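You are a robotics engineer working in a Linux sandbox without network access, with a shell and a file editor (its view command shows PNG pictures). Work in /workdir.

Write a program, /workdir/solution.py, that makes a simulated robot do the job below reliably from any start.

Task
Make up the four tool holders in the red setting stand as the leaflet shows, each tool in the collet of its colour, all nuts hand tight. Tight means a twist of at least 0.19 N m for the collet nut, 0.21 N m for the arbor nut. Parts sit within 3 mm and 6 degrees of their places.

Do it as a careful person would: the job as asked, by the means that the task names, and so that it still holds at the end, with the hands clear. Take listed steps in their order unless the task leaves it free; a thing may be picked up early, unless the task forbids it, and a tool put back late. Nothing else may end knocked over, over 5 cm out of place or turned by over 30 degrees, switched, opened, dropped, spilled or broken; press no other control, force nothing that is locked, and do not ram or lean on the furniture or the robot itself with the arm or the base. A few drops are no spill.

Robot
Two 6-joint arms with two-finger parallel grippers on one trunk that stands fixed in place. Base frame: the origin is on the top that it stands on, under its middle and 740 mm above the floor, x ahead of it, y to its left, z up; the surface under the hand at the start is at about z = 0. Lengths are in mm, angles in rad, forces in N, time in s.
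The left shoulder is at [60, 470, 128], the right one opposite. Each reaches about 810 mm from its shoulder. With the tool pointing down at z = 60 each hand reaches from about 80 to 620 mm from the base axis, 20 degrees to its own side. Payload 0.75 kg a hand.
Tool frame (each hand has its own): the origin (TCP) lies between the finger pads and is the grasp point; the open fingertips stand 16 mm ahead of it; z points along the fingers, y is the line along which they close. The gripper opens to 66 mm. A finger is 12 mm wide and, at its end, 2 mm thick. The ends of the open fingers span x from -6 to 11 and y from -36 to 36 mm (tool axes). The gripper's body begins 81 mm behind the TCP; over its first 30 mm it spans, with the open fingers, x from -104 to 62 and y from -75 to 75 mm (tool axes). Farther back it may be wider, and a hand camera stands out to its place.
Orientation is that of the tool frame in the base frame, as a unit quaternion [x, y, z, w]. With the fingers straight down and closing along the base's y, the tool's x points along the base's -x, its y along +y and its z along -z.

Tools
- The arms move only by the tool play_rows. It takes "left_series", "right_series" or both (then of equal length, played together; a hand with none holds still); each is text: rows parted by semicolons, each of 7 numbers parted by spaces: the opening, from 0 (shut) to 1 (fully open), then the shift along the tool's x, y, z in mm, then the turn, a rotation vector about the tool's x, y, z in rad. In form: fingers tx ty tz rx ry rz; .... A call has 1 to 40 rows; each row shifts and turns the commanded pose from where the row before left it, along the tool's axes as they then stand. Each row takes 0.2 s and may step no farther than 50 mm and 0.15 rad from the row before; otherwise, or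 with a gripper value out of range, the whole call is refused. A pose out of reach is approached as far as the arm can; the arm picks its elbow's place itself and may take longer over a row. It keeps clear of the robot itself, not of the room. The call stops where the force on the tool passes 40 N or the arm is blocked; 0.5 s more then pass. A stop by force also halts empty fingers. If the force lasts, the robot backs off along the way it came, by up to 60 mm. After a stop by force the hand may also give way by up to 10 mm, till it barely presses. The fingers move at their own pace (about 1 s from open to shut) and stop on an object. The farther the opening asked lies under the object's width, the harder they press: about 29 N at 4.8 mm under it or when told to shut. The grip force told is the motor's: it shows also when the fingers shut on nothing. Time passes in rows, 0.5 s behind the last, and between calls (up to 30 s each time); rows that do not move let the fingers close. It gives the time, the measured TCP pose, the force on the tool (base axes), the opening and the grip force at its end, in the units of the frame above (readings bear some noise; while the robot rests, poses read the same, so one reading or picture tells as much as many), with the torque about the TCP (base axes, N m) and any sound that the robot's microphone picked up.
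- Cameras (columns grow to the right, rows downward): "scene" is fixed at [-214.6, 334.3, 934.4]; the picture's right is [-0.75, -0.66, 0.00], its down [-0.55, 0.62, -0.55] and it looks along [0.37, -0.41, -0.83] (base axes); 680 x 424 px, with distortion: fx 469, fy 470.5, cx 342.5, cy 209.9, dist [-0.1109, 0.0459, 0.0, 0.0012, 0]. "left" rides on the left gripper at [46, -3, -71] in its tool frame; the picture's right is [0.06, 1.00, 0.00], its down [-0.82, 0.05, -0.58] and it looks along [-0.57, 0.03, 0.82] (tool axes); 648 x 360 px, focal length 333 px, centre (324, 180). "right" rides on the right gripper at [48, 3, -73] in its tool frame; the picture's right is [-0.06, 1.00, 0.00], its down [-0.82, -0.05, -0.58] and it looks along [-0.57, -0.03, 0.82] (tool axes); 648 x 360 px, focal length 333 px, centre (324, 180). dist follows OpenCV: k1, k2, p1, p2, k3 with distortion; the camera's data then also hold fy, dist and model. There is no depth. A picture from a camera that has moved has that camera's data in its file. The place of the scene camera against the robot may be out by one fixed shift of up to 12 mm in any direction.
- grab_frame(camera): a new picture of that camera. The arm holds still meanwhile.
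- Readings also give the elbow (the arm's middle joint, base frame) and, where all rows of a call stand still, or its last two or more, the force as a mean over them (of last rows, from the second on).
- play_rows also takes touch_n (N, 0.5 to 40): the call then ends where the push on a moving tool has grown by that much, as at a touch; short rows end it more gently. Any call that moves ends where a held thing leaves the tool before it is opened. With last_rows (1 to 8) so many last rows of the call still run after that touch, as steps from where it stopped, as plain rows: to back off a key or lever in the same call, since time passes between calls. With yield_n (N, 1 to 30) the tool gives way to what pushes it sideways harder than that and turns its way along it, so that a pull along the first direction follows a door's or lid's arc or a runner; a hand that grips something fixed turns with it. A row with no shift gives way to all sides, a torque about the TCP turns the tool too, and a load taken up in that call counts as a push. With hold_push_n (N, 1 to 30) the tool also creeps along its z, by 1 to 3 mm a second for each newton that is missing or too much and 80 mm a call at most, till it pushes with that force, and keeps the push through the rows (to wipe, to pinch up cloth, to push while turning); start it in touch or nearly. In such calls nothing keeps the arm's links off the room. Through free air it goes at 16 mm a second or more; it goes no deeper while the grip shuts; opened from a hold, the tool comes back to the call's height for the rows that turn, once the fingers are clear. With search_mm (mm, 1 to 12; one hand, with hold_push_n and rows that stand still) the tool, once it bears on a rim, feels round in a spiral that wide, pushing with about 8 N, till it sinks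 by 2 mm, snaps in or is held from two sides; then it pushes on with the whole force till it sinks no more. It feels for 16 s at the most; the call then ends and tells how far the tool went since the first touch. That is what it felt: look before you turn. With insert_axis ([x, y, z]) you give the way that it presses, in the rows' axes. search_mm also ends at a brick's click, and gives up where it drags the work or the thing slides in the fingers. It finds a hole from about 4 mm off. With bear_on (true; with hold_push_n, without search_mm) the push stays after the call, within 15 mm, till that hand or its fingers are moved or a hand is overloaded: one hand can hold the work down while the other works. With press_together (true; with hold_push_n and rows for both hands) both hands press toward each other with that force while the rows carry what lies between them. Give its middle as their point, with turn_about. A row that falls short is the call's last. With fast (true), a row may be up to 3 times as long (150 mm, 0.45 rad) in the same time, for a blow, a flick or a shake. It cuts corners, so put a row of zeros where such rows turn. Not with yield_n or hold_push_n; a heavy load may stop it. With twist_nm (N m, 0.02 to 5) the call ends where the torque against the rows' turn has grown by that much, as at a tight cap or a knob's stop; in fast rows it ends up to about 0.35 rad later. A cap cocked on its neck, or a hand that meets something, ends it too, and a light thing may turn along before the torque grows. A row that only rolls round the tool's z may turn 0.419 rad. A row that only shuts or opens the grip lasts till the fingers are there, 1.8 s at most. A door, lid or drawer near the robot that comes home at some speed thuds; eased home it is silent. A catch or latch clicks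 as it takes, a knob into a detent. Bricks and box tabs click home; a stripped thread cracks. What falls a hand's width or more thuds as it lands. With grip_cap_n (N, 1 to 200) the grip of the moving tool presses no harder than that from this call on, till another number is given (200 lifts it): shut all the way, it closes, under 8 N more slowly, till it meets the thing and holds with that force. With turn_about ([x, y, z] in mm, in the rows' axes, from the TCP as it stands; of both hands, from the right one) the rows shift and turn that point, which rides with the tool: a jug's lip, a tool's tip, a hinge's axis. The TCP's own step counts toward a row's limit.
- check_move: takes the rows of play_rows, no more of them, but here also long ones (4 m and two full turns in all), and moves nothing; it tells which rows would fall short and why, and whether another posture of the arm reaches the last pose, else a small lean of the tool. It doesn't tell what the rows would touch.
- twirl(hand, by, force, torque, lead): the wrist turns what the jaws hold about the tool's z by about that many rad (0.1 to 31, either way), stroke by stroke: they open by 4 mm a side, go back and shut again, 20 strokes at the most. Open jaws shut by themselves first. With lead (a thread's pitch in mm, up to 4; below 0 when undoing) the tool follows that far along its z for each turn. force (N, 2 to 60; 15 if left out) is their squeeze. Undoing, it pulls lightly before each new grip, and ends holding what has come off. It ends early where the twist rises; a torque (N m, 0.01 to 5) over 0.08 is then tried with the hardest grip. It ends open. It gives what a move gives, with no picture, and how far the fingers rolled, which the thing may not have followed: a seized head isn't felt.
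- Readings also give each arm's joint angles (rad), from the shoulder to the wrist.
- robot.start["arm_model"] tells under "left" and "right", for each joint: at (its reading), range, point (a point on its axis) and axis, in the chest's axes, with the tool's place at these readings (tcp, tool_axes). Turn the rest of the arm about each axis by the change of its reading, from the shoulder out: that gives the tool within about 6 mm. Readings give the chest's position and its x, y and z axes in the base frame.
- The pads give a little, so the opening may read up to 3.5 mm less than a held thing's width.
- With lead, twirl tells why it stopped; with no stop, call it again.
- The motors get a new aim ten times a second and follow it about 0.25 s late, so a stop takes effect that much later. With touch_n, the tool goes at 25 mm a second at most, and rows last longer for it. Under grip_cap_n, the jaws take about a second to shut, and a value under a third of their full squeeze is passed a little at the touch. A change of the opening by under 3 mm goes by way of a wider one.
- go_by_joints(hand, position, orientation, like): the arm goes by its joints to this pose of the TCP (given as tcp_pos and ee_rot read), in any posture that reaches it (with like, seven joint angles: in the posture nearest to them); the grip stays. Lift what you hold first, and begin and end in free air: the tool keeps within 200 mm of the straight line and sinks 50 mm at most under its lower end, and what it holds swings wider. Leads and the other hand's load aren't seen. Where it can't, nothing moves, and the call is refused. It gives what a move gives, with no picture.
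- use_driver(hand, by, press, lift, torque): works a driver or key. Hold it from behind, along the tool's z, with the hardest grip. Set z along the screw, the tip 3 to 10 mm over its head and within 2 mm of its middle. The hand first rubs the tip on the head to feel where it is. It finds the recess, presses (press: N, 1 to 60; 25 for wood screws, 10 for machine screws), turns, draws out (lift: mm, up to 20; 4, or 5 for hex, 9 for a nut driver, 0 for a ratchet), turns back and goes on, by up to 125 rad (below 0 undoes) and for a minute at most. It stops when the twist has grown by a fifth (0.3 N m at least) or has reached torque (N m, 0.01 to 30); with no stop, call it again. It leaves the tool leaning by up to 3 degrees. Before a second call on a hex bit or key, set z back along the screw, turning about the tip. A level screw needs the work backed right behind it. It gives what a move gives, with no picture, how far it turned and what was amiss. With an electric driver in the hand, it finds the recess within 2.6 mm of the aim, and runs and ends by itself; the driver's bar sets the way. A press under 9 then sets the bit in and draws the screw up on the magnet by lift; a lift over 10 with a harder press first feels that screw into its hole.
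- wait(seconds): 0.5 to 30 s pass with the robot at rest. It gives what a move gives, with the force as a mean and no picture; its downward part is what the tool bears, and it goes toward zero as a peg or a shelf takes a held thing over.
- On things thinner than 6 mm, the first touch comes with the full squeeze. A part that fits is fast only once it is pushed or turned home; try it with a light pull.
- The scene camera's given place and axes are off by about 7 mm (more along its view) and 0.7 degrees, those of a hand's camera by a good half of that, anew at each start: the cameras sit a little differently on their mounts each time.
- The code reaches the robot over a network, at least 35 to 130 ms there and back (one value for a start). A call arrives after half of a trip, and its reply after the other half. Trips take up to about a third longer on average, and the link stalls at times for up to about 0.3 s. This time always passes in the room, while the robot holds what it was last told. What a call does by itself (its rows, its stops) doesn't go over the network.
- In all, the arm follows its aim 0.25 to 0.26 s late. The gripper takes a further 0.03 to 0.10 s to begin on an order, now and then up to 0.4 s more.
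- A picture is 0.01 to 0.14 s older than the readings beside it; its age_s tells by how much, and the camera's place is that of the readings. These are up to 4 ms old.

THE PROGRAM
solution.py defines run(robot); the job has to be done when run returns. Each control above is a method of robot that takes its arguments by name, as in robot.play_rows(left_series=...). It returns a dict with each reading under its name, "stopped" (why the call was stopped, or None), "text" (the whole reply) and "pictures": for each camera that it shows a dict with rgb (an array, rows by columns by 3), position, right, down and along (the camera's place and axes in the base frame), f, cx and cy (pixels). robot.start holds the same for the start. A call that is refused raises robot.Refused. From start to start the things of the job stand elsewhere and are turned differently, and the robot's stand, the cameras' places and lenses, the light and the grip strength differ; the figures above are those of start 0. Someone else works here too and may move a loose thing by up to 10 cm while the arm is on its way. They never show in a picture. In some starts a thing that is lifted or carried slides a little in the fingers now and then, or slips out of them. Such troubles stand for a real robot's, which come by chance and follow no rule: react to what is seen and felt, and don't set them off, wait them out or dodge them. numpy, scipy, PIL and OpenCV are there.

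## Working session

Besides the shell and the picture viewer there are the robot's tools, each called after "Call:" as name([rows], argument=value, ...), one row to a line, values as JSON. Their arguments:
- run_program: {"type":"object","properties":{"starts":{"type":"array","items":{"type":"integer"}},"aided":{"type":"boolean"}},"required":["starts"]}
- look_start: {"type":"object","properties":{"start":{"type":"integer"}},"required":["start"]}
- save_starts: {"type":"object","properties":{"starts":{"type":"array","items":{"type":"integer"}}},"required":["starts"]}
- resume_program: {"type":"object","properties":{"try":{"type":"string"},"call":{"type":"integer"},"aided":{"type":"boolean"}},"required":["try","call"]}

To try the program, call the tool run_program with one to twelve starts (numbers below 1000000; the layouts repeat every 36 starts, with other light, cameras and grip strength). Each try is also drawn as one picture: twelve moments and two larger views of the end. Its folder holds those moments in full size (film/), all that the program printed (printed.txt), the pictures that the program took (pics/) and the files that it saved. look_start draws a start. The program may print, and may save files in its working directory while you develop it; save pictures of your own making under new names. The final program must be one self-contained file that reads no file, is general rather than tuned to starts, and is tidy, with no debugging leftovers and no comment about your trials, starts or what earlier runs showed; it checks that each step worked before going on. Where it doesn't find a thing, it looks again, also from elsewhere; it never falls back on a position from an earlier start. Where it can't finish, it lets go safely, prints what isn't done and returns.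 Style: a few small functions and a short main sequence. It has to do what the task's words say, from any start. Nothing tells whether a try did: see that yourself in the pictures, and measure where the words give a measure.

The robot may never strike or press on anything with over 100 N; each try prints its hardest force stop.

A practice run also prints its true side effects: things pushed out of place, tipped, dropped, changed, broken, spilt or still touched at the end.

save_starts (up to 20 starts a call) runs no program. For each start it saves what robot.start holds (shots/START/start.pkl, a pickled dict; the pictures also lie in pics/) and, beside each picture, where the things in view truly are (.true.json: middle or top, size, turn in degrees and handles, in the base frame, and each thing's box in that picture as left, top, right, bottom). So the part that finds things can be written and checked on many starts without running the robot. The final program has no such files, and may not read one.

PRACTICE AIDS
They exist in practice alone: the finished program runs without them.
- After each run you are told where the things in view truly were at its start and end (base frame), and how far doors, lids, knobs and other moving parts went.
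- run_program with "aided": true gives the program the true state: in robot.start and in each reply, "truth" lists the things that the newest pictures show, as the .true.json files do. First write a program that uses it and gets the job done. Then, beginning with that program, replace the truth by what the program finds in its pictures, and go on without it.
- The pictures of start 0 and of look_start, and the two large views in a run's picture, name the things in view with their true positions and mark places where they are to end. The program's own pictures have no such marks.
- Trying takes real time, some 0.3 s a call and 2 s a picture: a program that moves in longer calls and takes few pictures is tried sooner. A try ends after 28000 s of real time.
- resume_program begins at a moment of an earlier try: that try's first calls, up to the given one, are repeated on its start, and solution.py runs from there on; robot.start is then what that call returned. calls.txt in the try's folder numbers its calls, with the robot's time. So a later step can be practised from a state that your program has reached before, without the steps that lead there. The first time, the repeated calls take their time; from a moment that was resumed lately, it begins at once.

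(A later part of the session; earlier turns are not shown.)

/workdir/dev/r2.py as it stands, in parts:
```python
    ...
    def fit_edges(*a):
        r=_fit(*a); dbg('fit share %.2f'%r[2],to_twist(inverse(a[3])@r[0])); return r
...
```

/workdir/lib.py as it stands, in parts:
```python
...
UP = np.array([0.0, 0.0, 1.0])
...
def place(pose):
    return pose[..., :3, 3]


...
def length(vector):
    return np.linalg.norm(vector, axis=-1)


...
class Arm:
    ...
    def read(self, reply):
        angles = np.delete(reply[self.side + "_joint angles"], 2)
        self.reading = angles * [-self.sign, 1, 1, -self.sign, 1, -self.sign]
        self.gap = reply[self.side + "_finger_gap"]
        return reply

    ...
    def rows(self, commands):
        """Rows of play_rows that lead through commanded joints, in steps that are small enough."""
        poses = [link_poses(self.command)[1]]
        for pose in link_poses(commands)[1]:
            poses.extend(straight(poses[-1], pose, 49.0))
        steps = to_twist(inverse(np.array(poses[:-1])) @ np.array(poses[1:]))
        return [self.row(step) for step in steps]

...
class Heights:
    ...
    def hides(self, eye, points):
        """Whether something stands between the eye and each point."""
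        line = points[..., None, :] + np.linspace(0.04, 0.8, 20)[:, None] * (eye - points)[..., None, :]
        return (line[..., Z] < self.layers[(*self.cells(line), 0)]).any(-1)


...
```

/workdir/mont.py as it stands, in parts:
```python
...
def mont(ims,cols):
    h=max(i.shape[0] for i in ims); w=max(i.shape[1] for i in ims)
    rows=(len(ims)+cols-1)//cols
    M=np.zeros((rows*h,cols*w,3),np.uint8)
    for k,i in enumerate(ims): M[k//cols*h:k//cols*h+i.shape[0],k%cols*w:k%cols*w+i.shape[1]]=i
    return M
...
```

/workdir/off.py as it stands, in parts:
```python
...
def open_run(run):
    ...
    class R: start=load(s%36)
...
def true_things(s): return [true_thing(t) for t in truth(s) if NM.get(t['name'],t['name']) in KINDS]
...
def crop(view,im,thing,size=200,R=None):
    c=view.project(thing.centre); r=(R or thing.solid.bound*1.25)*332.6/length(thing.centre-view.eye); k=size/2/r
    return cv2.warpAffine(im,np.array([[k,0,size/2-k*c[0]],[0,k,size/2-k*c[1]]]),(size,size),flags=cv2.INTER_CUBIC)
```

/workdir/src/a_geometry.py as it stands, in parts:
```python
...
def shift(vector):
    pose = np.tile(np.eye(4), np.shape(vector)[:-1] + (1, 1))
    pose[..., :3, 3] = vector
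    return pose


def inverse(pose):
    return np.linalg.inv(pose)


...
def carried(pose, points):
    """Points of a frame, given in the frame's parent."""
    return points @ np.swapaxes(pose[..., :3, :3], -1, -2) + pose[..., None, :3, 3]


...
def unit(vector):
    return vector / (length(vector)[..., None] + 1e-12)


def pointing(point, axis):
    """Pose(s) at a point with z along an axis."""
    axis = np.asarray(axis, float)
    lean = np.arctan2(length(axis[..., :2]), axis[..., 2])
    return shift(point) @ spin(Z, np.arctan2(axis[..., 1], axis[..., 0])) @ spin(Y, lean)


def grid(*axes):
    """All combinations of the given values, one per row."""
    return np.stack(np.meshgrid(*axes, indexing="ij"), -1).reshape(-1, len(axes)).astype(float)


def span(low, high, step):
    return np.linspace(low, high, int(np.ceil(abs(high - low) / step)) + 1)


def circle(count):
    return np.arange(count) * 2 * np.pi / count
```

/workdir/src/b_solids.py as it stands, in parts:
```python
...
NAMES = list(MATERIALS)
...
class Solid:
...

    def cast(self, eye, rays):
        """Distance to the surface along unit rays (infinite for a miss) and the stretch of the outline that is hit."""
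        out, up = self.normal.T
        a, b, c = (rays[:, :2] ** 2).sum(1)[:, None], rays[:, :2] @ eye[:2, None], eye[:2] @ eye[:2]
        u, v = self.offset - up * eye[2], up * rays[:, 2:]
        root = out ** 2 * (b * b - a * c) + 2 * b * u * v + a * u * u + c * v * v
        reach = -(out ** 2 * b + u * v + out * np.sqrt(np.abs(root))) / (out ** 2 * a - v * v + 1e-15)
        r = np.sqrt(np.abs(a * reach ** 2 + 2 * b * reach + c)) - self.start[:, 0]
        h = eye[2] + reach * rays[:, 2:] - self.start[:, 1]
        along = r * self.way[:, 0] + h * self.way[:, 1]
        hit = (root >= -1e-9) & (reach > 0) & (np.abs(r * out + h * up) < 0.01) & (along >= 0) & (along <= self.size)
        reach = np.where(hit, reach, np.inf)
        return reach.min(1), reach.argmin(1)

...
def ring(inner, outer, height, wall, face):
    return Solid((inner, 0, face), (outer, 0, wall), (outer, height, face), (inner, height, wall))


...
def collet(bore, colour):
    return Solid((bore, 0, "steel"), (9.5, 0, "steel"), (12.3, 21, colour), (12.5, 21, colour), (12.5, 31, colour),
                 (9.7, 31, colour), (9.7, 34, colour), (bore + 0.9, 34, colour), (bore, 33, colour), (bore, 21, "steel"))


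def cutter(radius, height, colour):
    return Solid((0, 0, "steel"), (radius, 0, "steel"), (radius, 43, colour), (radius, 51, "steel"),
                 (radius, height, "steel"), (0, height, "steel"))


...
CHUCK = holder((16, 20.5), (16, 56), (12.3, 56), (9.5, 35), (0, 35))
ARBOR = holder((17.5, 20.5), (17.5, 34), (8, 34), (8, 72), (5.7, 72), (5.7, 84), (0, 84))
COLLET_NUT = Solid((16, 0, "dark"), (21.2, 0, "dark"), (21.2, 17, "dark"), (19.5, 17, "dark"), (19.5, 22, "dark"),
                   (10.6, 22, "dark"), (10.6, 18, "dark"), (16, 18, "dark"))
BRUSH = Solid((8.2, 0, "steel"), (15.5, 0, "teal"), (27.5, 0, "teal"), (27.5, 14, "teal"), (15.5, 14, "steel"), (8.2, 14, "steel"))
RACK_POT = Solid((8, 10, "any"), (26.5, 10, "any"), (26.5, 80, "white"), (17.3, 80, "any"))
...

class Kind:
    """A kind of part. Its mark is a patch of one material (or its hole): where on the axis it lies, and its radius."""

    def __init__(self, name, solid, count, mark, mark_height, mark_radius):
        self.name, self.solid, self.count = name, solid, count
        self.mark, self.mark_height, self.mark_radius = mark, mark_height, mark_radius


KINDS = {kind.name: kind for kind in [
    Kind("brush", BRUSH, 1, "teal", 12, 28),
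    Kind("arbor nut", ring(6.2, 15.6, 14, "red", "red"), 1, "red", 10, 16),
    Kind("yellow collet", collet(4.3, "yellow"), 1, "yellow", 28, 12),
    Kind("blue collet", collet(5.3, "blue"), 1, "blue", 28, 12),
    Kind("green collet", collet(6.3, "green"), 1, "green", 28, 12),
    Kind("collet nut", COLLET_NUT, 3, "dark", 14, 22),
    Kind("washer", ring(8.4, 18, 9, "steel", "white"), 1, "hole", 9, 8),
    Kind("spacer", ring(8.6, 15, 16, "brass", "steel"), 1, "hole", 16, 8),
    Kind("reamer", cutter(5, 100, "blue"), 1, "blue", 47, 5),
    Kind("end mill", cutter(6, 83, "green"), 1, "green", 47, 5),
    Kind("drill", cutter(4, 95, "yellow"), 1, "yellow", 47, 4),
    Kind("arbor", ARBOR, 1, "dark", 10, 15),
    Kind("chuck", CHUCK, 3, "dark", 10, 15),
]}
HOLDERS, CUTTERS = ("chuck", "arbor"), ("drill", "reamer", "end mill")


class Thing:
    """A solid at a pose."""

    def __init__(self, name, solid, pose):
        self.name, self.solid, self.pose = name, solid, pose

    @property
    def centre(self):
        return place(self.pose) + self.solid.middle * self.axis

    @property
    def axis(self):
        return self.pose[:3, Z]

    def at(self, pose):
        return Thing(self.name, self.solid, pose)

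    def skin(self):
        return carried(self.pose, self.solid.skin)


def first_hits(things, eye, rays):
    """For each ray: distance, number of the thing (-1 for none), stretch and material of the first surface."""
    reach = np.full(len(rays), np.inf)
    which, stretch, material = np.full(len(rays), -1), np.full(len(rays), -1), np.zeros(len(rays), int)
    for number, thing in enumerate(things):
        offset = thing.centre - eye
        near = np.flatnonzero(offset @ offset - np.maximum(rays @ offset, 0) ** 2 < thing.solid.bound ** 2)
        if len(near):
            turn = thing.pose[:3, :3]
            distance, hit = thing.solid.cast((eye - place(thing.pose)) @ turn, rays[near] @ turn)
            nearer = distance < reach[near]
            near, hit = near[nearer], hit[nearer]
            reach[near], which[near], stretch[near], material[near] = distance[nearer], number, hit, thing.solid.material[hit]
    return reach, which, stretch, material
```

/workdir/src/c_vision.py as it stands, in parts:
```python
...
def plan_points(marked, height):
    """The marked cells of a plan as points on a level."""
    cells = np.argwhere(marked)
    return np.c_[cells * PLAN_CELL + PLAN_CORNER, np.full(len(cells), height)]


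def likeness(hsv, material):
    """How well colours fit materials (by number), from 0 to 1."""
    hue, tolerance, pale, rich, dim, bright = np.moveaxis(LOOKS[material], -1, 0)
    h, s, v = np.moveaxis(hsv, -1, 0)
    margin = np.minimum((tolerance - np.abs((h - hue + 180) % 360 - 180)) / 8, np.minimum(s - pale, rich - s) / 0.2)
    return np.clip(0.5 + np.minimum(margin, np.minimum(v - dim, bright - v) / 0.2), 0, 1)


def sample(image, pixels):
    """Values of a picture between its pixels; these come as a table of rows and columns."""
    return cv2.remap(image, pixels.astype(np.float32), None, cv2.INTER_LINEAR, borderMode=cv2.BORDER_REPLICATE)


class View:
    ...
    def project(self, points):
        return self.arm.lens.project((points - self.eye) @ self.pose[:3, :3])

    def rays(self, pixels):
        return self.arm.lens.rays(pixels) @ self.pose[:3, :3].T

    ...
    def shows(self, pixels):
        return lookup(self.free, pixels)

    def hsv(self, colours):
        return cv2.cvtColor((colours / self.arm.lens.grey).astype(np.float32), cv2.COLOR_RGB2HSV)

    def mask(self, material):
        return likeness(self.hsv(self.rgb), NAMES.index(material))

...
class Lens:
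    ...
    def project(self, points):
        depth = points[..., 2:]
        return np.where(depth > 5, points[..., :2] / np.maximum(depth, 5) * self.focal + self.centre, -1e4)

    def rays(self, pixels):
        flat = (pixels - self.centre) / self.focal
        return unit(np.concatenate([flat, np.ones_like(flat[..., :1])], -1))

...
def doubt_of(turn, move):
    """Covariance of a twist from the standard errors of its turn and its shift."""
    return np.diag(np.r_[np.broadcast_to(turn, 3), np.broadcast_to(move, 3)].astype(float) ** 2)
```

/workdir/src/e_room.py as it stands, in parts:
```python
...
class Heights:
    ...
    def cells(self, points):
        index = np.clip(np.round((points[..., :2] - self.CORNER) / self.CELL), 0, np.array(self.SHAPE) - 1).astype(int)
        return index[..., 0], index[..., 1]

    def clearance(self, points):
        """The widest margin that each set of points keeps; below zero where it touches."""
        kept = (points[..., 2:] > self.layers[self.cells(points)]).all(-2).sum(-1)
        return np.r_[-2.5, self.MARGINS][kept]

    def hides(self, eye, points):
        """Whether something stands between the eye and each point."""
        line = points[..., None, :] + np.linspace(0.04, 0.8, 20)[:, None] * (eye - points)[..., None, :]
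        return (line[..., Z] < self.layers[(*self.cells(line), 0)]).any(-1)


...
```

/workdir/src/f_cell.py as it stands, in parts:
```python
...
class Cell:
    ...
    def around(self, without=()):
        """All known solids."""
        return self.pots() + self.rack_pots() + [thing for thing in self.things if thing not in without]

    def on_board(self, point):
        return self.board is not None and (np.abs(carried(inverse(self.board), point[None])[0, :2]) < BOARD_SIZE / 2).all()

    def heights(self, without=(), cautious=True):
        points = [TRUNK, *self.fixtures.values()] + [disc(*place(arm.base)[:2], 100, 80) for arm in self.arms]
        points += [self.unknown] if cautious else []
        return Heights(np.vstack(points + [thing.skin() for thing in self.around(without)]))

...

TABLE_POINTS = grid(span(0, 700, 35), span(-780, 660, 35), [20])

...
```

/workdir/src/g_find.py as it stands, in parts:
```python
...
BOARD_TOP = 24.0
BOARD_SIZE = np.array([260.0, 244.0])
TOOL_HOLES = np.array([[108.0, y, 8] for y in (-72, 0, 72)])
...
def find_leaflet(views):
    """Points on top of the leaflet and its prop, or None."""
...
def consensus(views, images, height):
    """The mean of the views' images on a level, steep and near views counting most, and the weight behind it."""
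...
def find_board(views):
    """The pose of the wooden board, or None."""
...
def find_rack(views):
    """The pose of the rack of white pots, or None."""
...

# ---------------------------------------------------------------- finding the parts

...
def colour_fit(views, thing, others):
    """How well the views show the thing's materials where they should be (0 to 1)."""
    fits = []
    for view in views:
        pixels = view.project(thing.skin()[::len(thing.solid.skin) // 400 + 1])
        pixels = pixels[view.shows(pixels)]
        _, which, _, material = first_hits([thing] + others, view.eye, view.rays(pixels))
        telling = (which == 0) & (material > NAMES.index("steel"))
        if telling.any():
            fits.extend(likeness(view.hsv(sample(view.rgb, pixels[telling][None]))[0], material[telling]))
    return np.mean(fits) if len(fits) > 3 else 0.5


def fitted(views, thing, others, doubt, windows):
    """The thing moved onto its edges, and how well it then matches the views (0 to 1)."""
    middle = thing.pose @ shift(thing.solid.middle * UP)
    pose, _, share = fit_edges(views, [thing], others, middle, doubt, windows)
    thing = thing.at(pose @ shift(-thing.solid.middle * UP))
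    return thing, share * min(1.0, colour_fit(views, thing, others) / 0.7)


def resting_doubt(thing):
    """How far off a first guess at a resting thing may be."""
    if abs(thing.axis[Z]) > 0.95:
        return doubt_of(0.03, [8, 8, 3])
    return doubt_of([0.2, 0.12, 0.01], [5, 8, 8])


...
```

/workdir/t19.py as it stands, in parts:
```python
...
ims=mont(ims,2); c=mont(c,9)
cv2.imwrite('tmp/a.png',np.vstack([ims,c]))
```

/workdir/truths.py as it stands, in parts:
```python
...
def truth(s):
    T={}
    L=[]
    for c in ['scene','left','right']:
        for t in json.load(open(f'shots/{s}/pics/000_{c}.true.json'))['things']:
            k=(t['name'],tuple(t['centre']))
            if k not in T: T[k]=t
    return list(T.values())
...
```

```bash
cd /workdir && cat truths.py mont.py t18.py; cat runs/011_start0/calls.txt | tail -5; cat runs/011_start0/log.txt | tail -8 | cut -c1-200; python - <<'EOF'
from truths import truth
for t in truth(0): print(t)
EOF
```

```text
import json,pickle
def truth(s):
    T={}
    L=[]
    for c in ['scene','left','right']:
        for t in json.load(open(f'shots/{s}/pics/000_{c}.true.json'))['things']:
            k=(t['name'],tuple(t['centre']))
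            if k not in T: T[k]=t
    return list(T.values())
if __name__=='__main__':
    names=set()
    for s in range(36):
        T=truth(s)
        for t in T: names.add(t['name'])
        f=lambda t:'(%d,%d,%d|y%d t%d)'%(*t['centre'],t['yaw'],t['tilt'])
        print(s,len(T),'H',' '.join(f(t) for t in T if t['name']=='collet chuck'),'A',' '.join(f(t) for t in T if t['name']=='brush arbor'))
    print(names)
    for s in range(36):
        T=truth(s)
        f=lambda t:'%s(%d,%d,%d%s)'%(t['name'][0],*t['centre'],'' if t['tilt']==0 else ' t%d'%t['tilt'])
        print(s,' '.join(f(t) for t in sorted(T,key=lambda t:t['name']) if t['name'].endswith('collet')),'|',' '.join(f(t) for t in sorted(T,key=lambda t:t['name']) if t['name'] in('drill','reamer','end mill','spacer sleeve')), [t['yaw'] for t in T if t['name']=='drill'])
import pickle,sys,numpy as np,cv2
def load(s): return pickle.load(open(f'shots/{s}/start.pkl','rb'))
def mont(ims,cols):
    h=max(i.shape[0] for i in ims); w=max(i.shape[1] for i in ims)
    rows=(len(ims)+cols-1)//cols
    M=np.zeros((rows*h,cols*w,3),np.uint8)
    for k,i in enumerate(ims): M[k//cols*h:k//cols*h+i.shape[0],k%cols*w:k%cols*w+i.shape[1]]=i
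    return M
if __name__=='__main__':
    cam=sys.argv[1]; ss=[int(a) for a in sys.argv[3:]]
    ims=[]
    for s in ss:
        im=load(s)['pictures'][cam]['rgb'][:,:,::-1].copy()
        cv2.putText(im,str(s),(5,25),0,0.9,(0,0,255),2); ims.append(im)
    cv2.imwrite(sys.argv[2],mont(ims,3))
from off import *
import sys
for s in map(int,sys.argv[1:]):
    cell,views=open_run(f'011_start{s}'); T=true_things(s); t0=time.time(); views=[v for v in views if v.gap>60]
    cell.fixtures['leaflet']=find_leaflet(views); t1=time.time(); cell.board=find_board(views); t2=time.time(); cell.rack=find_rack(views); t3=time.time()
    tools=[t for t in T if t.name in CUTTERS]
    print('start',s,'times %.1f %.1f %.1f'%(t1-t0,t2-t1,t3-t2),'holes',[min(length(carried(cell.board,TOOL_HOLES)[:,:2]-t.centre[:2])).round(1) for t in tools],'rack',place(cell.rack) if cell.rack is not None else None)
    for kind in KINDS.values():
        t0=time.time(); R=recognise(cell,views,kind,cell.around()); out=[]
        for t,m in R[:kind.count+2]:
            d=min([(length(t.centre-o.centre),o.name) for o in T]); out.append('%.2f%s'%(m,'' if d[0]<9 and d[1]==kind.name else '(%s %.0f)'%(d[1][:6],d[0]) if d[0]<40 else '(x)'))
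        cell.things+=[t for t,m in R[:kind.count] if m>0.3]
        print('   %-13s %.1fs'%(kind.name,time.time()-t0),*out)
76 132.2 s play_rows
77 132.3 s grab_frame
78 133.2 s play_rows
79 133.3 s grab_frame
80 135.1 s play_rows
[  97.5 c51 p24] sweep right 303.5710202237615
[  99.7 c53 p25] sweep right 283.9912906768865
[ 104.3 c55 p26] sweep right 261.01937755735526
[ 107.1 c57 p27] sweep right 247.97154060785414
[ 118.3 c67 p31] sweep left 187.15956560785412
[ 120.9 c69 p32] sweep left 163.00044060785413
[ 126.2 c71 p33] sweep left 142.02524591730725
[ 129.6 c73 p34] sweep left 125.50091654230727
{'name': 'collet chuck', 'centre': [167.0, 158.0, 22.0], 'size': [43.0, 45.0, 126.0], 'yaw': -90.0, 'tilt': 90, 'foot_top_z': [0.0, 43.0], 'box': [238, 276, 289, 324]}
{'name': 'yellow collet', 'centre': [491.0, -497.0, 17.0], 'size': [25.0, 25.0, 34.0], 'yaw': -177.0, 'tilt': 0, 'foot_top_z': [0.0, 34.0], 'box': [349, 70, 358, 83]}
{'name': 'drill', 'centre': [415.0, -369.0, 56.0], 'size': [8.0, 8.0, 95.0], 'yaw': -88.0, 'tilt': 0, 'foot_top_z': [8.0, 103.0], 'box': [342, 87, 345, 111]}
{'name': 'collet chuck', 'centre': [185.0, 236.0, 22.0], 'size': [43.0, 45.0, 126.0], 'yaw': 129.0, 'tilt': 90, 'foot_top_z': [0.0, 43.0], 'box': [214, 293, 239, 355]}
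{'name': 'blue collet', 'centre': [502.0, -370.0, 17.0], 'size': [25.0, 25.0, 34.0], 'yaw': 143.0, 'tilt': 0, 'foot_top_z': [0.0, 34.0], 'box': [316, 90, 325, 103]}
{'name': 'reamer', 'centre': [410.0, -225.0, 58.0], 'size': [10.0, 10.0, 100.0], 'yaw': -88.0, 'tilt': 0, 'foot_top_z': [8.0, 108.0], 'box': [304, 117, 310, 141]}
{'name': 'collet chuck', 'centre': [376.0, -5.0, 20.0], 'size': [43.0, 45.0, 126.0], 'yaw': 145.0, 'tilt': 81, 'foot_top_z': [-11.0, 51.0], 'box': [244, 179, 265, 221]}
{'name': 'green collet', 'centre': [438.0, -116.0, 17.0], 'size': [25.0, 25.0, 34.0], 'yaw': -142.0, 'tilt': 0, 'foot_top_z': [0.0, 34.0], 'box': [265, 152, 275, 166]}
{'name': 'end mill', 'centre': [412.0, -297.0, 50.0], 'size': [12.0, 12.0, 83.0], 'yaw': -88.0, 'tilt': 0, 'foot_top_z': [8.0, 91.0], 'box': [323, 104, 329, 126]}
{'name': 'brush arbor', 'centre': [373.0, 217.0, 23.0], 'size': [43.0, 45.0, 154.0], 'yaw': -111.0, 'tilt': 90, 'foot_top_z': [-9.0, 54.0], 'box': [167, 231, 192, 290]}
{'name': 'spacer sleeve', 'centre': [206.0, -205.0, 32.0], 'size': [30.0, 30.0, 16.0], 'yaw': -88.0, 'tilt': 0, 'foot_top_z': [24.0, 40.0], 'box': [356, 178, 369, 192]}
{'name': 'deburring brush', 'centre': [208.0, -275.0, 31.0], 'size': [56.0, 56.0, 14.0], 'yaw': -88.0, 'tilt': 0, 'foot_top_z': [24.0, 38.0], 'box': [369, 158, 392, 178]}
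{'name': 'brush washer', 'centre': [211.0, -348.0, 29.0], 'size': [36.0, 36.0, 9.0], 'yaw': -88.0, 'tilt': 0, 'foot_top_z': [24.0, 33.0], 'box': [390, 145, 405, 157]}
{'name': 'collet nut', 'centre': [356.0, -210.0, 35.0], 'size': [43.0, 43.0, 22.0], 'yaw': 162.0, 'tilt': 0, 'foot_top_z': [24.0, 46.0], 'box': [310, 142, 327, 159]}
{'name': 'collet nut', 'centre': [293.0, -302.0, 35.0], 'size': [43.0, 43.0, 22.0], 'yaw': -88.0, 'tilt': 0, 'foot_top_z': [24.0, 46.0], 'box': [353, 134, 370, 152]}
{'name': 'collet nut', 'centre': [307.0, -393.0, 35.0], 'size': [43.0, 43.0, 22.0], 'yaw': -164.0, 'tilt': 0, 'foot_top_z': [24.0, 46.0], 'box': [372, 113, 388, 130]}
```

```bash
cd /workdir && cat > t21.py <<'EOF'
from off import *
import sys
ims=[]
for s in range(12):
    cell,views=open_run(f'011_start{s}'); views=[v for v in views if v.gap>60]; H=cell.heights(cautious=False)
    for t in [t for t in true_things(s) if t.name in HOLDERS]:
        vs=[v for v in views if v.shows(v.project(t.centre+np.array([[40,0,0],[-40,0,0],[0,40,0],[0,-40,0]]))).all() and not H.hides(v.eye,t.centre+20*UP)]
        if not vs: print(s,'none',t.centre); continue
        v=min(vs,key=lambda v:length(v.eye-t.centre)**2/v.eye[2])
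        im=crop(v,v.rgb[...,::-1].copy(),t,160,95); cv2.putText(im,'%d:%d %d'%(s,len(vs),length(v.eye-t.centre)),(2,12),0,0.4,(0,0,255),1); ims.append(im)
cv2.imwrite('tmp/a.png',mont(ims,8))
EOF
python t21.py
```

```text
(no output)
```

View /workdir/tmp/a.png

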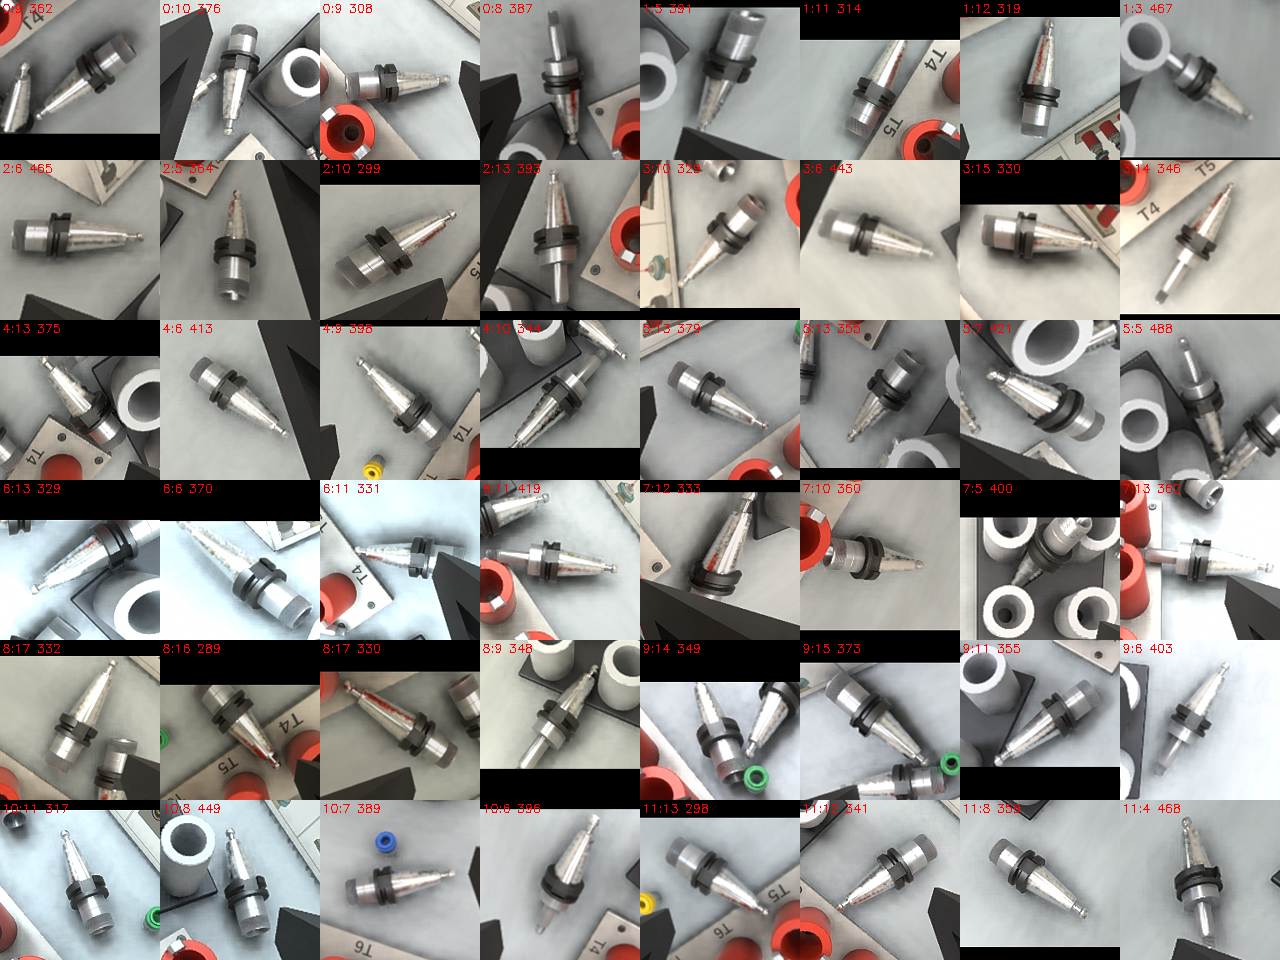

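```bash
cd /workdir && python - <<'EOF'
s=open('src/g_find.py').read()
s=s[:s.index('# ---------------------------------------------------------------- finding the parts')]
open('src/g_find.py','w').write(s)
s=open('src/b_solids.py').read()
s=s.replace('''    def cast(self, eye, rays):''','''    def holds(self, points):
        """Whether points lie well inside the material."""
        inside = cv2.erode(cv2.fillPoly(np.zeros((200, 64), np.uint8), [np.round(self.start + [0, 80]).astype(np.int32)], 1), np.ones((5, 5)))
        return inside[np.clip(points[:, Z] + 80.5, 0, 199).astype(int), np.minimum(length(points[:, :2]) + 0.5, 63).astype(int)] > 0

    def cast(self, eye, rays):''')
a=s.index('class Kind:'); b=s.index('HOLDERS, CUTTERS')
s=s[:a]+'''class Kind:
    """A kind of part. Its mark is the material that it is sought by; the mark's middle lies at some height of its axis."""

    def __init__(self, name, solid, count, mark, mark_height):
        self.name, self.solid, self.count, self.mark, self.mark_height = name, solid, count, mark, mark_height
        self.edge_points, self.tangents, self.face_points, self.signs = map(np.float32, zip(*map(self.aspect, span(0.02, 3.12, 0.2))))

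    def aspect(self, lean, count=40):
        """The part as seen at an angle to its axis: edge points, their tangents, and points on (+) and off (-) its mark."""
        eye = np.array([300 * np.sin(lean), 0, 300 * np.cos(lean) + self.mark_height])
        points, tangents, _ = self.solid.edges(eye, 3.0)
        seen = self.solid.cast(eye, unit(points - eye))[0] > length(points - eye) - 1.5
        edges = spread(np.c_[points, tangents][seen], count)
        faces = np.vstack([self.solid.skin, self.solid.skin * [1.3, 1.3, 1]])
        reach, stretch = self.solid.cast(eye, unit(faces - eye))
        seen = reach > length(faces - eye) - 1
        marked = np.isfinite(reach) & (self.solid.material[stretch] == NAMES.index(self.mark))
        on = faces[seen & marked] if np.any(seen & marked) else self.mark_height * UP[None]
        faces = np.vstack([spread(on, 12), spread(faces[seen & ~marked], 12)])
        return edges[:, :3] - self.mark_height * UP, edges[:, 3:], faces - self.mark_height * UP, np.repeat([1 / 12, -1 / 12], 12)


KINDS = {kind.name: kind for kind in [
    Kind("brush", BRUSH, 1, "teal", 12),
    Kind("arbor nut", ring(6.2, 15.6, 14, "red", "red"), 1, "red", 10),
    Kind("yellow collet", collet(4.3, "yellow"), 1, "yellow", 28),
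    Kind("blue collet", collet(5.3, "blue"), 1, "blue", 28),
    Kind("green collet", collet(6.3, "green"), 1, "green", 28),
    Kind("collet nut", COLLET_NUT, 3, "dark", 14),
    Kind("washer", ring(8.4, 18, 9, "steel", "white"), 1, "white", 8),
    Kind("spacer", ring(8.6, 15, 16, "brass", "steel"), 1, "brass", 10),
    Kind("reamer", cutter(5, 100, "blue"), 1, "blue", 47),
    Kind("end mill", cutter(6, 83, "green"), 1, "green", 47),
    Kind("drill", cutter(4, 95, "yellow"), 1, "yellow", 47),
    Kind("arbor", ARBOR, 1, "dark", 10),
    Kind("chuck", CHUCK, 3, "dark", 10),
]}
'''+s[b:]
s=s.replace('''def first_hits(''','''def overlap(thing, others):
    """Whether a thing takes up room that another one has."""
    for other in others:
        if length(other.centre - thing.centre) < thing.solid.bound + other.solid.bound:
            between = inverse(other.pose) @ thing.pose
            inside = other.solid.holds(carried(between, thing.solid.skin)), thing.solid.holds(carried(inverse(between), other.solid.skin))
            if max(map(np.mean, inside)) > 0.08 or other.solid is thing.solid and length(other.centre - thing.centre) < 15:
                return True
    return False


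def first_hits(''')
open('src/b_solids.py','w').write(s)
s=open('src/a_geometry.py').read()
s=s.rstrip('\n')+'''


def spread(rows, count):
    """So many of the rows, as far from each other as can be by their first three columns."""
    chosen, distance = [0], length(rows[:, :3] - rows[0, :3])
    while len(chosen) < count:
        chosen.append(distance.argmax())
        distance = np.minimum(distance, length(rows[:, :3] - rows[chosen[-1], :3]))
    return rows[chosen]


'''
open('src/a_geometry.py','w').write(s)
EOF
cat > src/h_parts.py <<'EOF'
# ---------------------------------------------------------------- finding the parts

def features(view, kind):
    """For each pixel: the direction of the edges near it (as a doubled angle) and how much it looks like the kind's mark."""
    image = np.sqrt(cv2.GaussianBlur(view.rgb, (0, 0), 0.7) / view.arm.lens.grey).astype(np.float32)
    dx, dy = cv2.Sobel(image, -1, 1, 0, scale=1 / 8), cv2.Sobel(image, -1, 0, 1, scale=1 / 8)
    energy = (dx * dx + dy * dy).sum(2) + 0.03 ** 2
    stack = np.dstack([(dx * dx - dy * dy).sum(2) / energy, 2 * (dx * dy).sum(2) / energy, view.mask(kind.mark)])
    return cv2.GaussianBlur(stack.astype(np.float32), (0, 0), 1.2) * view.free[..., None]


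def rough_match(view, image, kind, points, axes):
    """How well a view's features fit parts with their marks at the points and with these axes."""
    toward = unit(view.eye - points)
    aspect = np.round(np.arccos(np.clip((toward * axes).sum(1), -1, 1)) / np.pi * (len(kind.signs) - 1)).astype(int)
    side = unit(np.cross(axes, toward))
    frames = (np.stack([np.cross(side, axes), side, axes], 1) @ view.pose[:3, :3]).astype(np.float32)
    origins = ((points - view.eye) @ view.pose[:3, :3])[:, None].astype(np.float32)
    seen = np.concatenate([kind.edge_points[aspect], kind.face_points[aspect]], 1) @ frames + origins
    flat = seen[..., :2] / np.maximum(seen[..., 2:], 5)
    values = sample(image, flat * view.arm.lens.focal + view.arm.lens.centre.astype(np.float32))
    tangents = kind.tangents[aspect] @ frames
    count = tangents.shape[1]
    u, v = np.moveaxis(tangents[..., :2] - flat[:, :count] * tangents[..., 2:], -1, 0)
    edges = (((v * v - u * u) * values[:, :count, 0] - 2 * u * v * values[:, :count, 1]) / (u * u + v * v + 0.01)).mean(1)
    return edges + 0.4 * (values[:, count:, 2] * kind.signs[aspect]).sum(1)


def attitudes(kind, unusual):
    """Ways in which a part may rest, as heights of its mark with the axes that go with them: the usual ones or the rest."""
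    solid, level = kind.solid, np.array([(np.cos(a), np.sin(a), 0) for a in circle(45)])
    lying, standing = (solid.radius, level), (kind.mark_height - solid.bottom, UP[None])
    if kind.name in HOLDERS:
        leaning = [(height, unit(level + rise * UP)) for rise, height in ((-0.25, 25), (0.25, 25), (0, 34), (0.55, 45), (1.1, 65), (-0.6, 45))]
        return leaning + [(RACK_POT.top + 11, UP[None]), (solid.top - kind.mark_height, -UP[None])] if unusual else [lying]
    if kind.name in CUTTERS:
        return [lying] if unusual else [(kind.mark_height + TOOL_HOLES[0, Z] - BOARD_TOP, UP[None])]
    return [lying, (solid.top - kind.mark_height, -UP[None])] if unusual else [standing]


def view_worth(view, heights, points):
    """How good a view is for each point: near, from above and unhidden."""
    offset = view.eye - points
    worth = np.minimum(offset[:, Z] / length(offset), 0.85) ** 2 / np.maximum(length(offset), 150) * (offset[:, Z] > 0.4 * length(offset))
    worth *= view.shows(view.project(points[:, None] + 14 * grid([-1, 1], [-1, 1], [0]))).all(1)
    worth[worth > 0] *= ~heights.hides(view.eye, points[worth > 0] + 12 * UP)
    return worth


def guesses(cell, views, kind, heights, unusual):
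    """Poses that may be those of a kind's parts, the likeliest first."""
    images, options = [features(view, kind) for view in views], []
    for height, axes in attitudes(kind, unusual):
        points = []
        for support in (0, BOARD_TOP):
            mark, weight = consensus(views, (image[..., 2] for image in images), height + support)
            likely = cv2.dilate(mark * (weight > 0.01), np.ones((5, 5) if len(axes) == 1 else (1, 1))) > 0.35
            likely[1::2], likely[:, 1::2] = False, False
            level = plan_points(likely, height + support)
            points.append(level[cell.on_board(level) == (support > 0)])
        points = np.vstack(points)
        points = points[(heights.top(points) < points[:, Z]) & (np.abs(points[:, :2] - TABLE_MIDDLE) < TABLE_REACH).all(1)]
        worth = np.array([view_worth(view, heights, points) for view in views])
        worth *= worth >= np.sort(worth, axis=0)[-min(3, len(views))]
        scores = np.zeros((len(points), len(axes)))
        for view, image, own in zip(views, images, worth / (worth.sum(0) + 1e-3)):
            shown = np.flatnonzero(own)
            for part in np.array_split(shown, len(shown) * len(axes) // 4000 + 1) if len(shown) else []:
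                score = rough_match(view, image, kind, np.repeat(points[part], len(axes), 0), np.tile(axes, (len(part), 1)))
                scores[part] += own[part, None] * score.reshape(len(part), -1)
        options.append(np.c_[scores.max(1), points, axes[scores.argmax(1)]])
    options, poses = np.vstack(options), []
    while len(options) and options[:, 0].max() > 0.12:
        score, *best = options[options[:, 0].argmax()]
        poses.append((score,pointing(best[:3], best[3:]) @ shift(-kind.mark_height * UP)))
        options = options[(length(options[:, 1:4] - best[:3]) > 20) | (options[:, 4:] @ best[3:] < 0.8)]
        if len(poses) > 2 * kind.count + 3:
            break
    return poses


def colour_fit(views, thing, others):
    """How well the views show the thing's materials where they should be (0 to 1)."""
    fits = []
    for view in views:
        pixels = view.project(thing.skin()[::len(thing.solid.skin) // 400 + 1])
        pixels = pixels[view.shows(pixels)]
        _, which, _, material = first_hits([thing] + others, view.eye, view.rays(pixels))
        telling = (which == 0) & (material > NAMES.index("steel"))
        if telling.any():
            fits.extend(likeness(view.hsv(sample(view.rgb, pixels[telling][None]))[0], material[telling]))
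    return np.mean(fits) if len(fits) > 3 else 0.5


def fitted(views, thing, others, doubt, windows):
    """The thing moved onto its edges, and how well it then matches the views (0 to 1)."""
    middle = thing.pose @ shift(thing.solid.middle * UP)
    pose, _, share = fit_edges(views, [thing], others, middle, doubt, windows)
    thing = thing.at(pose @ shift(-thing.solid.middle * UP))
    return thing, share * min(1.0, colour_fit(views, thing, others) / 0.7)


def resting_doubt(thing):
    """How far off a first guess at a resting thing may be."""
    if abs(thing.axis[Z]) > 0.99:
        return doubt_of(0.01, [4, 4, 1])
    return doubt_of([0.1, 0.1, 0.01], [3, 4, 4])


def best_views(views, heights, thing, count=3):
    worth = np.array([view_worth(view, heights, thing.centre[None])[0] for view in views])
    return [views[k] for k in np.argsort(-worth)[:count] if worth[k] > 0]


def recognise(cell, views, kind, unusual=False):
    """Parts of a kind in the views, apart from the known things: pairs of thing and match."""
    heights, known, found = cell.heights(cautious=False), cell.around(), []
    for score,pose in guesses(cell, views, kind, heights, unusual):
        thing = Thing(kind.name, kind.solid, pose)
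        if not overlap(thing, known):
            found.append((*fitted(best_views(views, heights, thing), thing, known, resting_doubt(thing), (5, 3.5, 2.5, 2)),score))
    return found


EOF
python - <<'EOF'
s=open('/workdir/src/e_room.py').read()
s=s.replace('''    def clearance(self, points):''','''    def top(self, points):
        return self.layers[(*self.cells(points), 0)]

    def clearance(self, points):''').replace("self.layers[(*self.cells(line), 0)]","self.top(line)")
open('/workdir/src/e_room.py','w').write(s)
s=open('/workdir/src/f_cell.py').read()
s=s.replace('''    def on_board(self, point):
        return self.board is not None and (np.abs(carried(inverse(self.board), point[None])[0, :2]) < BOARD_SIZE / 2).all()
''','''    def on_board(self, points):
        if self.board is None:
            return np.zeros(len(points), bool)
        return (np.abs(carried(inverse(self.board), points)[:, :2]) < BOARD_SIZE / 2).all(1)
''').replace("TABLE_POINTS = grid","TABLE_MIDDLE, TABLE_REACH = np.array([340, -40]), np.array([380, 780])\nTABLE_POINTS = grid")
open('/workdir/src/f_cell.py','w').write(s)
EOF
./build.sh dev/r2.py; cat > t18.py <<'EOF'
from off import *
import sys
def prep(s):
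    cell,views=open_run(f'011_start{s}'); views=[v for v in views if v.gap>60]
    cell.fixtures['leaflet']=find_leaflet(views); cell.board=find_board(views); cell.rack=find_rack(views); return cell,views
if __name__=='__main__':
  for s in map(int,sys.argv[1:]):
    cell,views=prep(s); T=true_things(s); print('start',s)
    for kind in KINDS.values():
        t0=time.time(); R=sorted(recognise(cell,views,kind),key=lambda r:-r[1]); out=[]
        for t,m,sc in R[:kind.count+3]:
            d=min([(length(t.centre-o.centre),o.name) for o in T]); out.append('%.2f/%.2f%s'%(m,sc,'*' if d[0]<9 and d[1]==kind.name else '(%s %.0f)'%(d[1][:6],d[0]) if d[0]<40 else ''))
        print('   %-13s %.1fs'%(kind.name,time.time()-t0),*out)
EOF
python t18.py 0 5
```

```text
start 0
   brush         0.9s 0.21/0.28* 0.06/0.22(brush 13)
   arbor nut     0.9s 0.64/0.60 0.01/0.24 0.01/0.20
   yellow collet 0.9s 0.61/0.55*
   blue collet   0.9s 0.56/0.47*
   green collet  0.8s 0.64/0.56*
   collet nut    1.1s 0.62/0.68* 0.50/0.62* 0.48/0.64* 0.02/0.42(brush 6) 0.00/0.29(spacer 10) 0.00/0.31(washer 11)
   washer        2.0s 0.87/0.60* 0.24/0.19 0.18/0.21(chuck 37) 0.11/0.39(brush 5)
   spacer        0.9s 0.72/0.56* 0.10/0.29(yellow 10) 0.06/0.21 0.04/0.23
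   reamer        0.9s 0.20/0.13(blue c 19)
   end mill      0.8s 0.19/0.18(green  9)
   drill         0.8s 0.27/0.17(yellow 19)
   arbor         2.2s 0.54/0.25* 0.30/0.25(chuck 21) 0.29/0.27(chuck 23) 0.25/0.26(chuck 12)
   chuck         2.2s 0.53/0.34* 0.52/0.37* 0.49/0.31* 0.46/0.26(arbor 16) 0.25/0.27(chuck 36) 0.16/0.20(chuck 32)
start 5
   brush         0.9s 0.43/0.35* 0.16/0.29*
   arbor nut     0.9s 0.66/0.60 0.01/0.14 0.00/0.17 0.00/0.15
   yellow collet 0.9s 0.50/0.59* 0.03/0.32(spacer 9)
   blue collet   0.9s 0.71/0.49*
   green collet  0.8s 0.60/0.50*
   collet nut    1.1s 0.64/0.53* 0.58/0.65* 0.57/0.55* 0.24/0.22(arbor 25) 0.06/0.20 0.01/0.38(brush 8)
   washer        1.8s 0.91/0.70* 0.21/0.37(brush 5) 0.18/0.21 0.13/0.16
   spacer        0.9s 0.73/0.65* 0.12/0.19(yellow 13) 0.04/0.15 0.03/0.14
   reamer        0.8s 0.27/0.17(blue c 19) 0.23/0.12(blue c 20)
   end mill      0.8s 0.41/0.32(green  9)
   drill         0.8s 0.26/0.33* 0.25/0.17(yellow 17) 0.23/0.13(yellow 18)
   arbor         2.1s 0.47/0.24(chuck 14) 0.35/0.28(chuck 20) 0.33/0.24(chuck 22) 0.32/0.24(chuck 13)
   chuck         2.1s 0.64/0.37* 0.61/0.45* 0.59/0.34* 0.15/0.24(collet 15) 0.11/0.20 0.10/0.20(collet 29)
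```

```bash
cd /workdir && cat > t22.py <<'EOF'
from t18 import *
ims=[]
for s in (0,3,5,6):
    cell,views=prep(s); H=cell.heights(cautious=False)
    for t in sorted([t for t in true_things(s) if t.name in CUTTERS+('brush',)],key=lambda t:t.name):
        vs=best_views(views,H,t); k=KINDS[t.name]
        for v in vs[:1 if t.name=='brush' else 2]:
            t2,m=fitted([v],t,[],resting_doubt(t),(5,3,2))
            im=crop(v,v.rgb[...,::-1].copy(),t,180,None if t.name=='brush' else 45); cv2.putText(im,'%d %s %.2f'%(s,t.name,m),(2,12),0,0.4,(0,0,255),1); ims.append(im)
            mk=crop(v,v.mask(k.mark),t,180,45); hsv=crop(v,v.hsv(v.rgb),t,180,45); i=np.unravel_index(cv2.blur(mk,(9,9)).argmax(),mk.shape)
            print(s,t.name,'%.2f'%mk[i],hsv[i],'%.2f'%colour_fit([v],t2,[]),end=' | ')
    print()
cv2.imwrite('tmp/a.png',mont(ims,7))
EOF
python t22.py
```

```text
0 brush 1.00 [182.56   0.5    0.9 ] 0.63 | 0 drill 0.74 [39.84  0.79  0.92] 0.05 | 0 drill 1.03 [41.06  0.57  1.23] 0.20 | 0 end mill 0.00 [26.38  0.29  0.47] 0.00 | 0 end mill 1.01 [112.91   0.46   0.49] 0.32 | 0 reamer 0.83 [237.19   0.41   0.46] 0.00 | 0 reamer 0.00 [309.59   0.03   0.56] 0.00 | 
3 brush 1.00 [180.15   0.5    0.92] 0.62 | 3 drill 0.87 [40.92  0.59  1.14] 0.09 | 3 drill 1.01 [44.58  0.58  1.11] 0.45 | 3 end mill 1.00 [116.91   0.51   0.59] 0.36 | 3 end mill 1.00 [113.4    0.51   0.55] 0.34 | 3 reamer 0.00 [34.    0.33  0.91] 0.00 | 3 reamer 1.06 [224.25   0.49   0.58] 0.23 | 
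5 brush 1.00 [181.42   0.52   0.83] 0.64 | 5 drill 1.02 [43.51  0.67  1.16] 0.60 | 5 drill 0.96 [41.69  0.83  0.86] 0.42 | 5 end mill 1.00 [112.32   0.51   0.49] 0.33 | 5 end mill 1.03 [119.94   0.45   0.67] 0.32 | 5 reamer 1.02 [222.99   0.5    0.52] 0.24 | 5 reamer 1.00 [221.05   0.65   1.21] 0.45 | 
6 brush 1.00 [182.29   0.5    0.93] 0.62 | 6 drill 1.00 [44.78  0.7   1.09] 0.37 | 6 drill 1.00 [44.87  0.82  0.8 ] 0.05 | 6 end mill 0.00 [33.38  0.41  0.98] 0.00 | 6 end mill 1.00 [131.14   0.54   0.45] 0.44 | 6 reamer 1.00 [223.03   0.56   0.71] 0.46 | 6 reamer 1.01 [223.45   0.59   0.79] 0.28 | 
```

View /workdir/tmp/a.png

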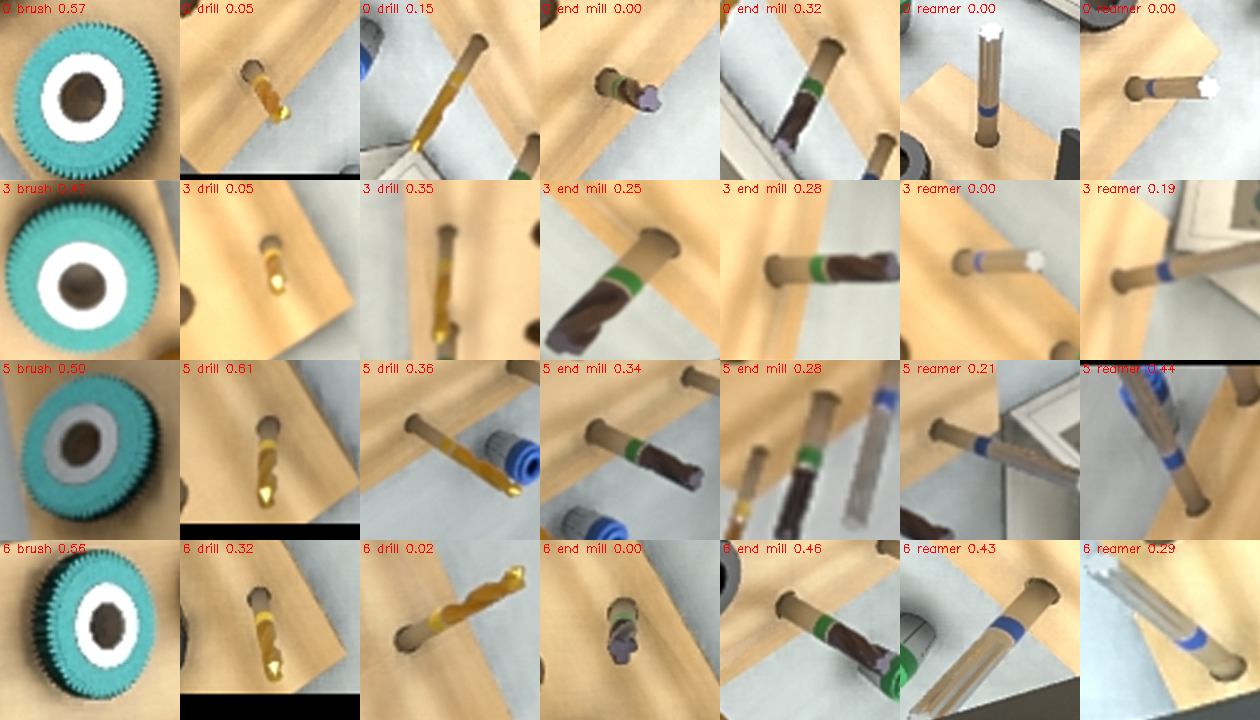

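```bash
cd /workdir && cat > t23.py <<'EOF'
from t18 import *
hs=np.arange(36,60,1.0); P={}
for s in (0,3,5,6):
    cell,views=prep(s); H=cell.heights(cautious=False)
    for t in [t for t in true_things(s) if t.name in CUTTERS]:
        vs=[v for v in views if view_worth(v,H,t.centre[None])[0]>0 and v.eye[2]<0.9*length(v.eye-t.centre*[1,1,0])]
        sock=Thing('s',ring(6.7,14,16,'any','wood'),t.pose)
        pose,_,sh=fit_edges(vs,[t,sock],[],t.pose,doubt_of(0.02,[4,4,0.1]),(6,4,3,2)); t=t.at(pose)
        for v in vs:
            m=unit((v.eye-t.centre)*[1,1,0])*t.solid.radius
            p=place(t.pose)+hs[:,None]*t.axis+m
            P.setdefault(t.name,[]).append(sample(v.mask(KINDS[t.name].mark),v.project(p)[None])[0])
print(hs)
for k in P: print(k,len(P[k]),np.median(P[k],0).round(1))
EOF
python t23.py
```

```text
[36. 37. 38. 39. 40. 41. 42. 43. 44. 45. 46. 47. 48. 49. 50. 51. 52. 53. 54. 55. 56. 57. 58. 59.]
drill 9 [0.  0.  0.  0.  0.  0.1 0.2 0.4 0.5 0.6 0.5 0.8 0.7 0.4 0.3 0.1 0.2 0.3 0.2 0.2 0.2 0.3 0.3 0.3]
reamer 19 [0.  0.  0.  0.  0.  0.  0.  0.  0.2 0.5 0.8 1.  1.  1.  0.9 0.4 0.  0.  0.  0.  0.  0.  0.  0. ]
end mill 13 [0.  0.  0.  0.  0.  0.  0.  0.  0.2 0.7 1.  1.  0.9 0.6 0.4 0.  0.  0.  0.  0.  0.  0.  0.  0. ]
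```

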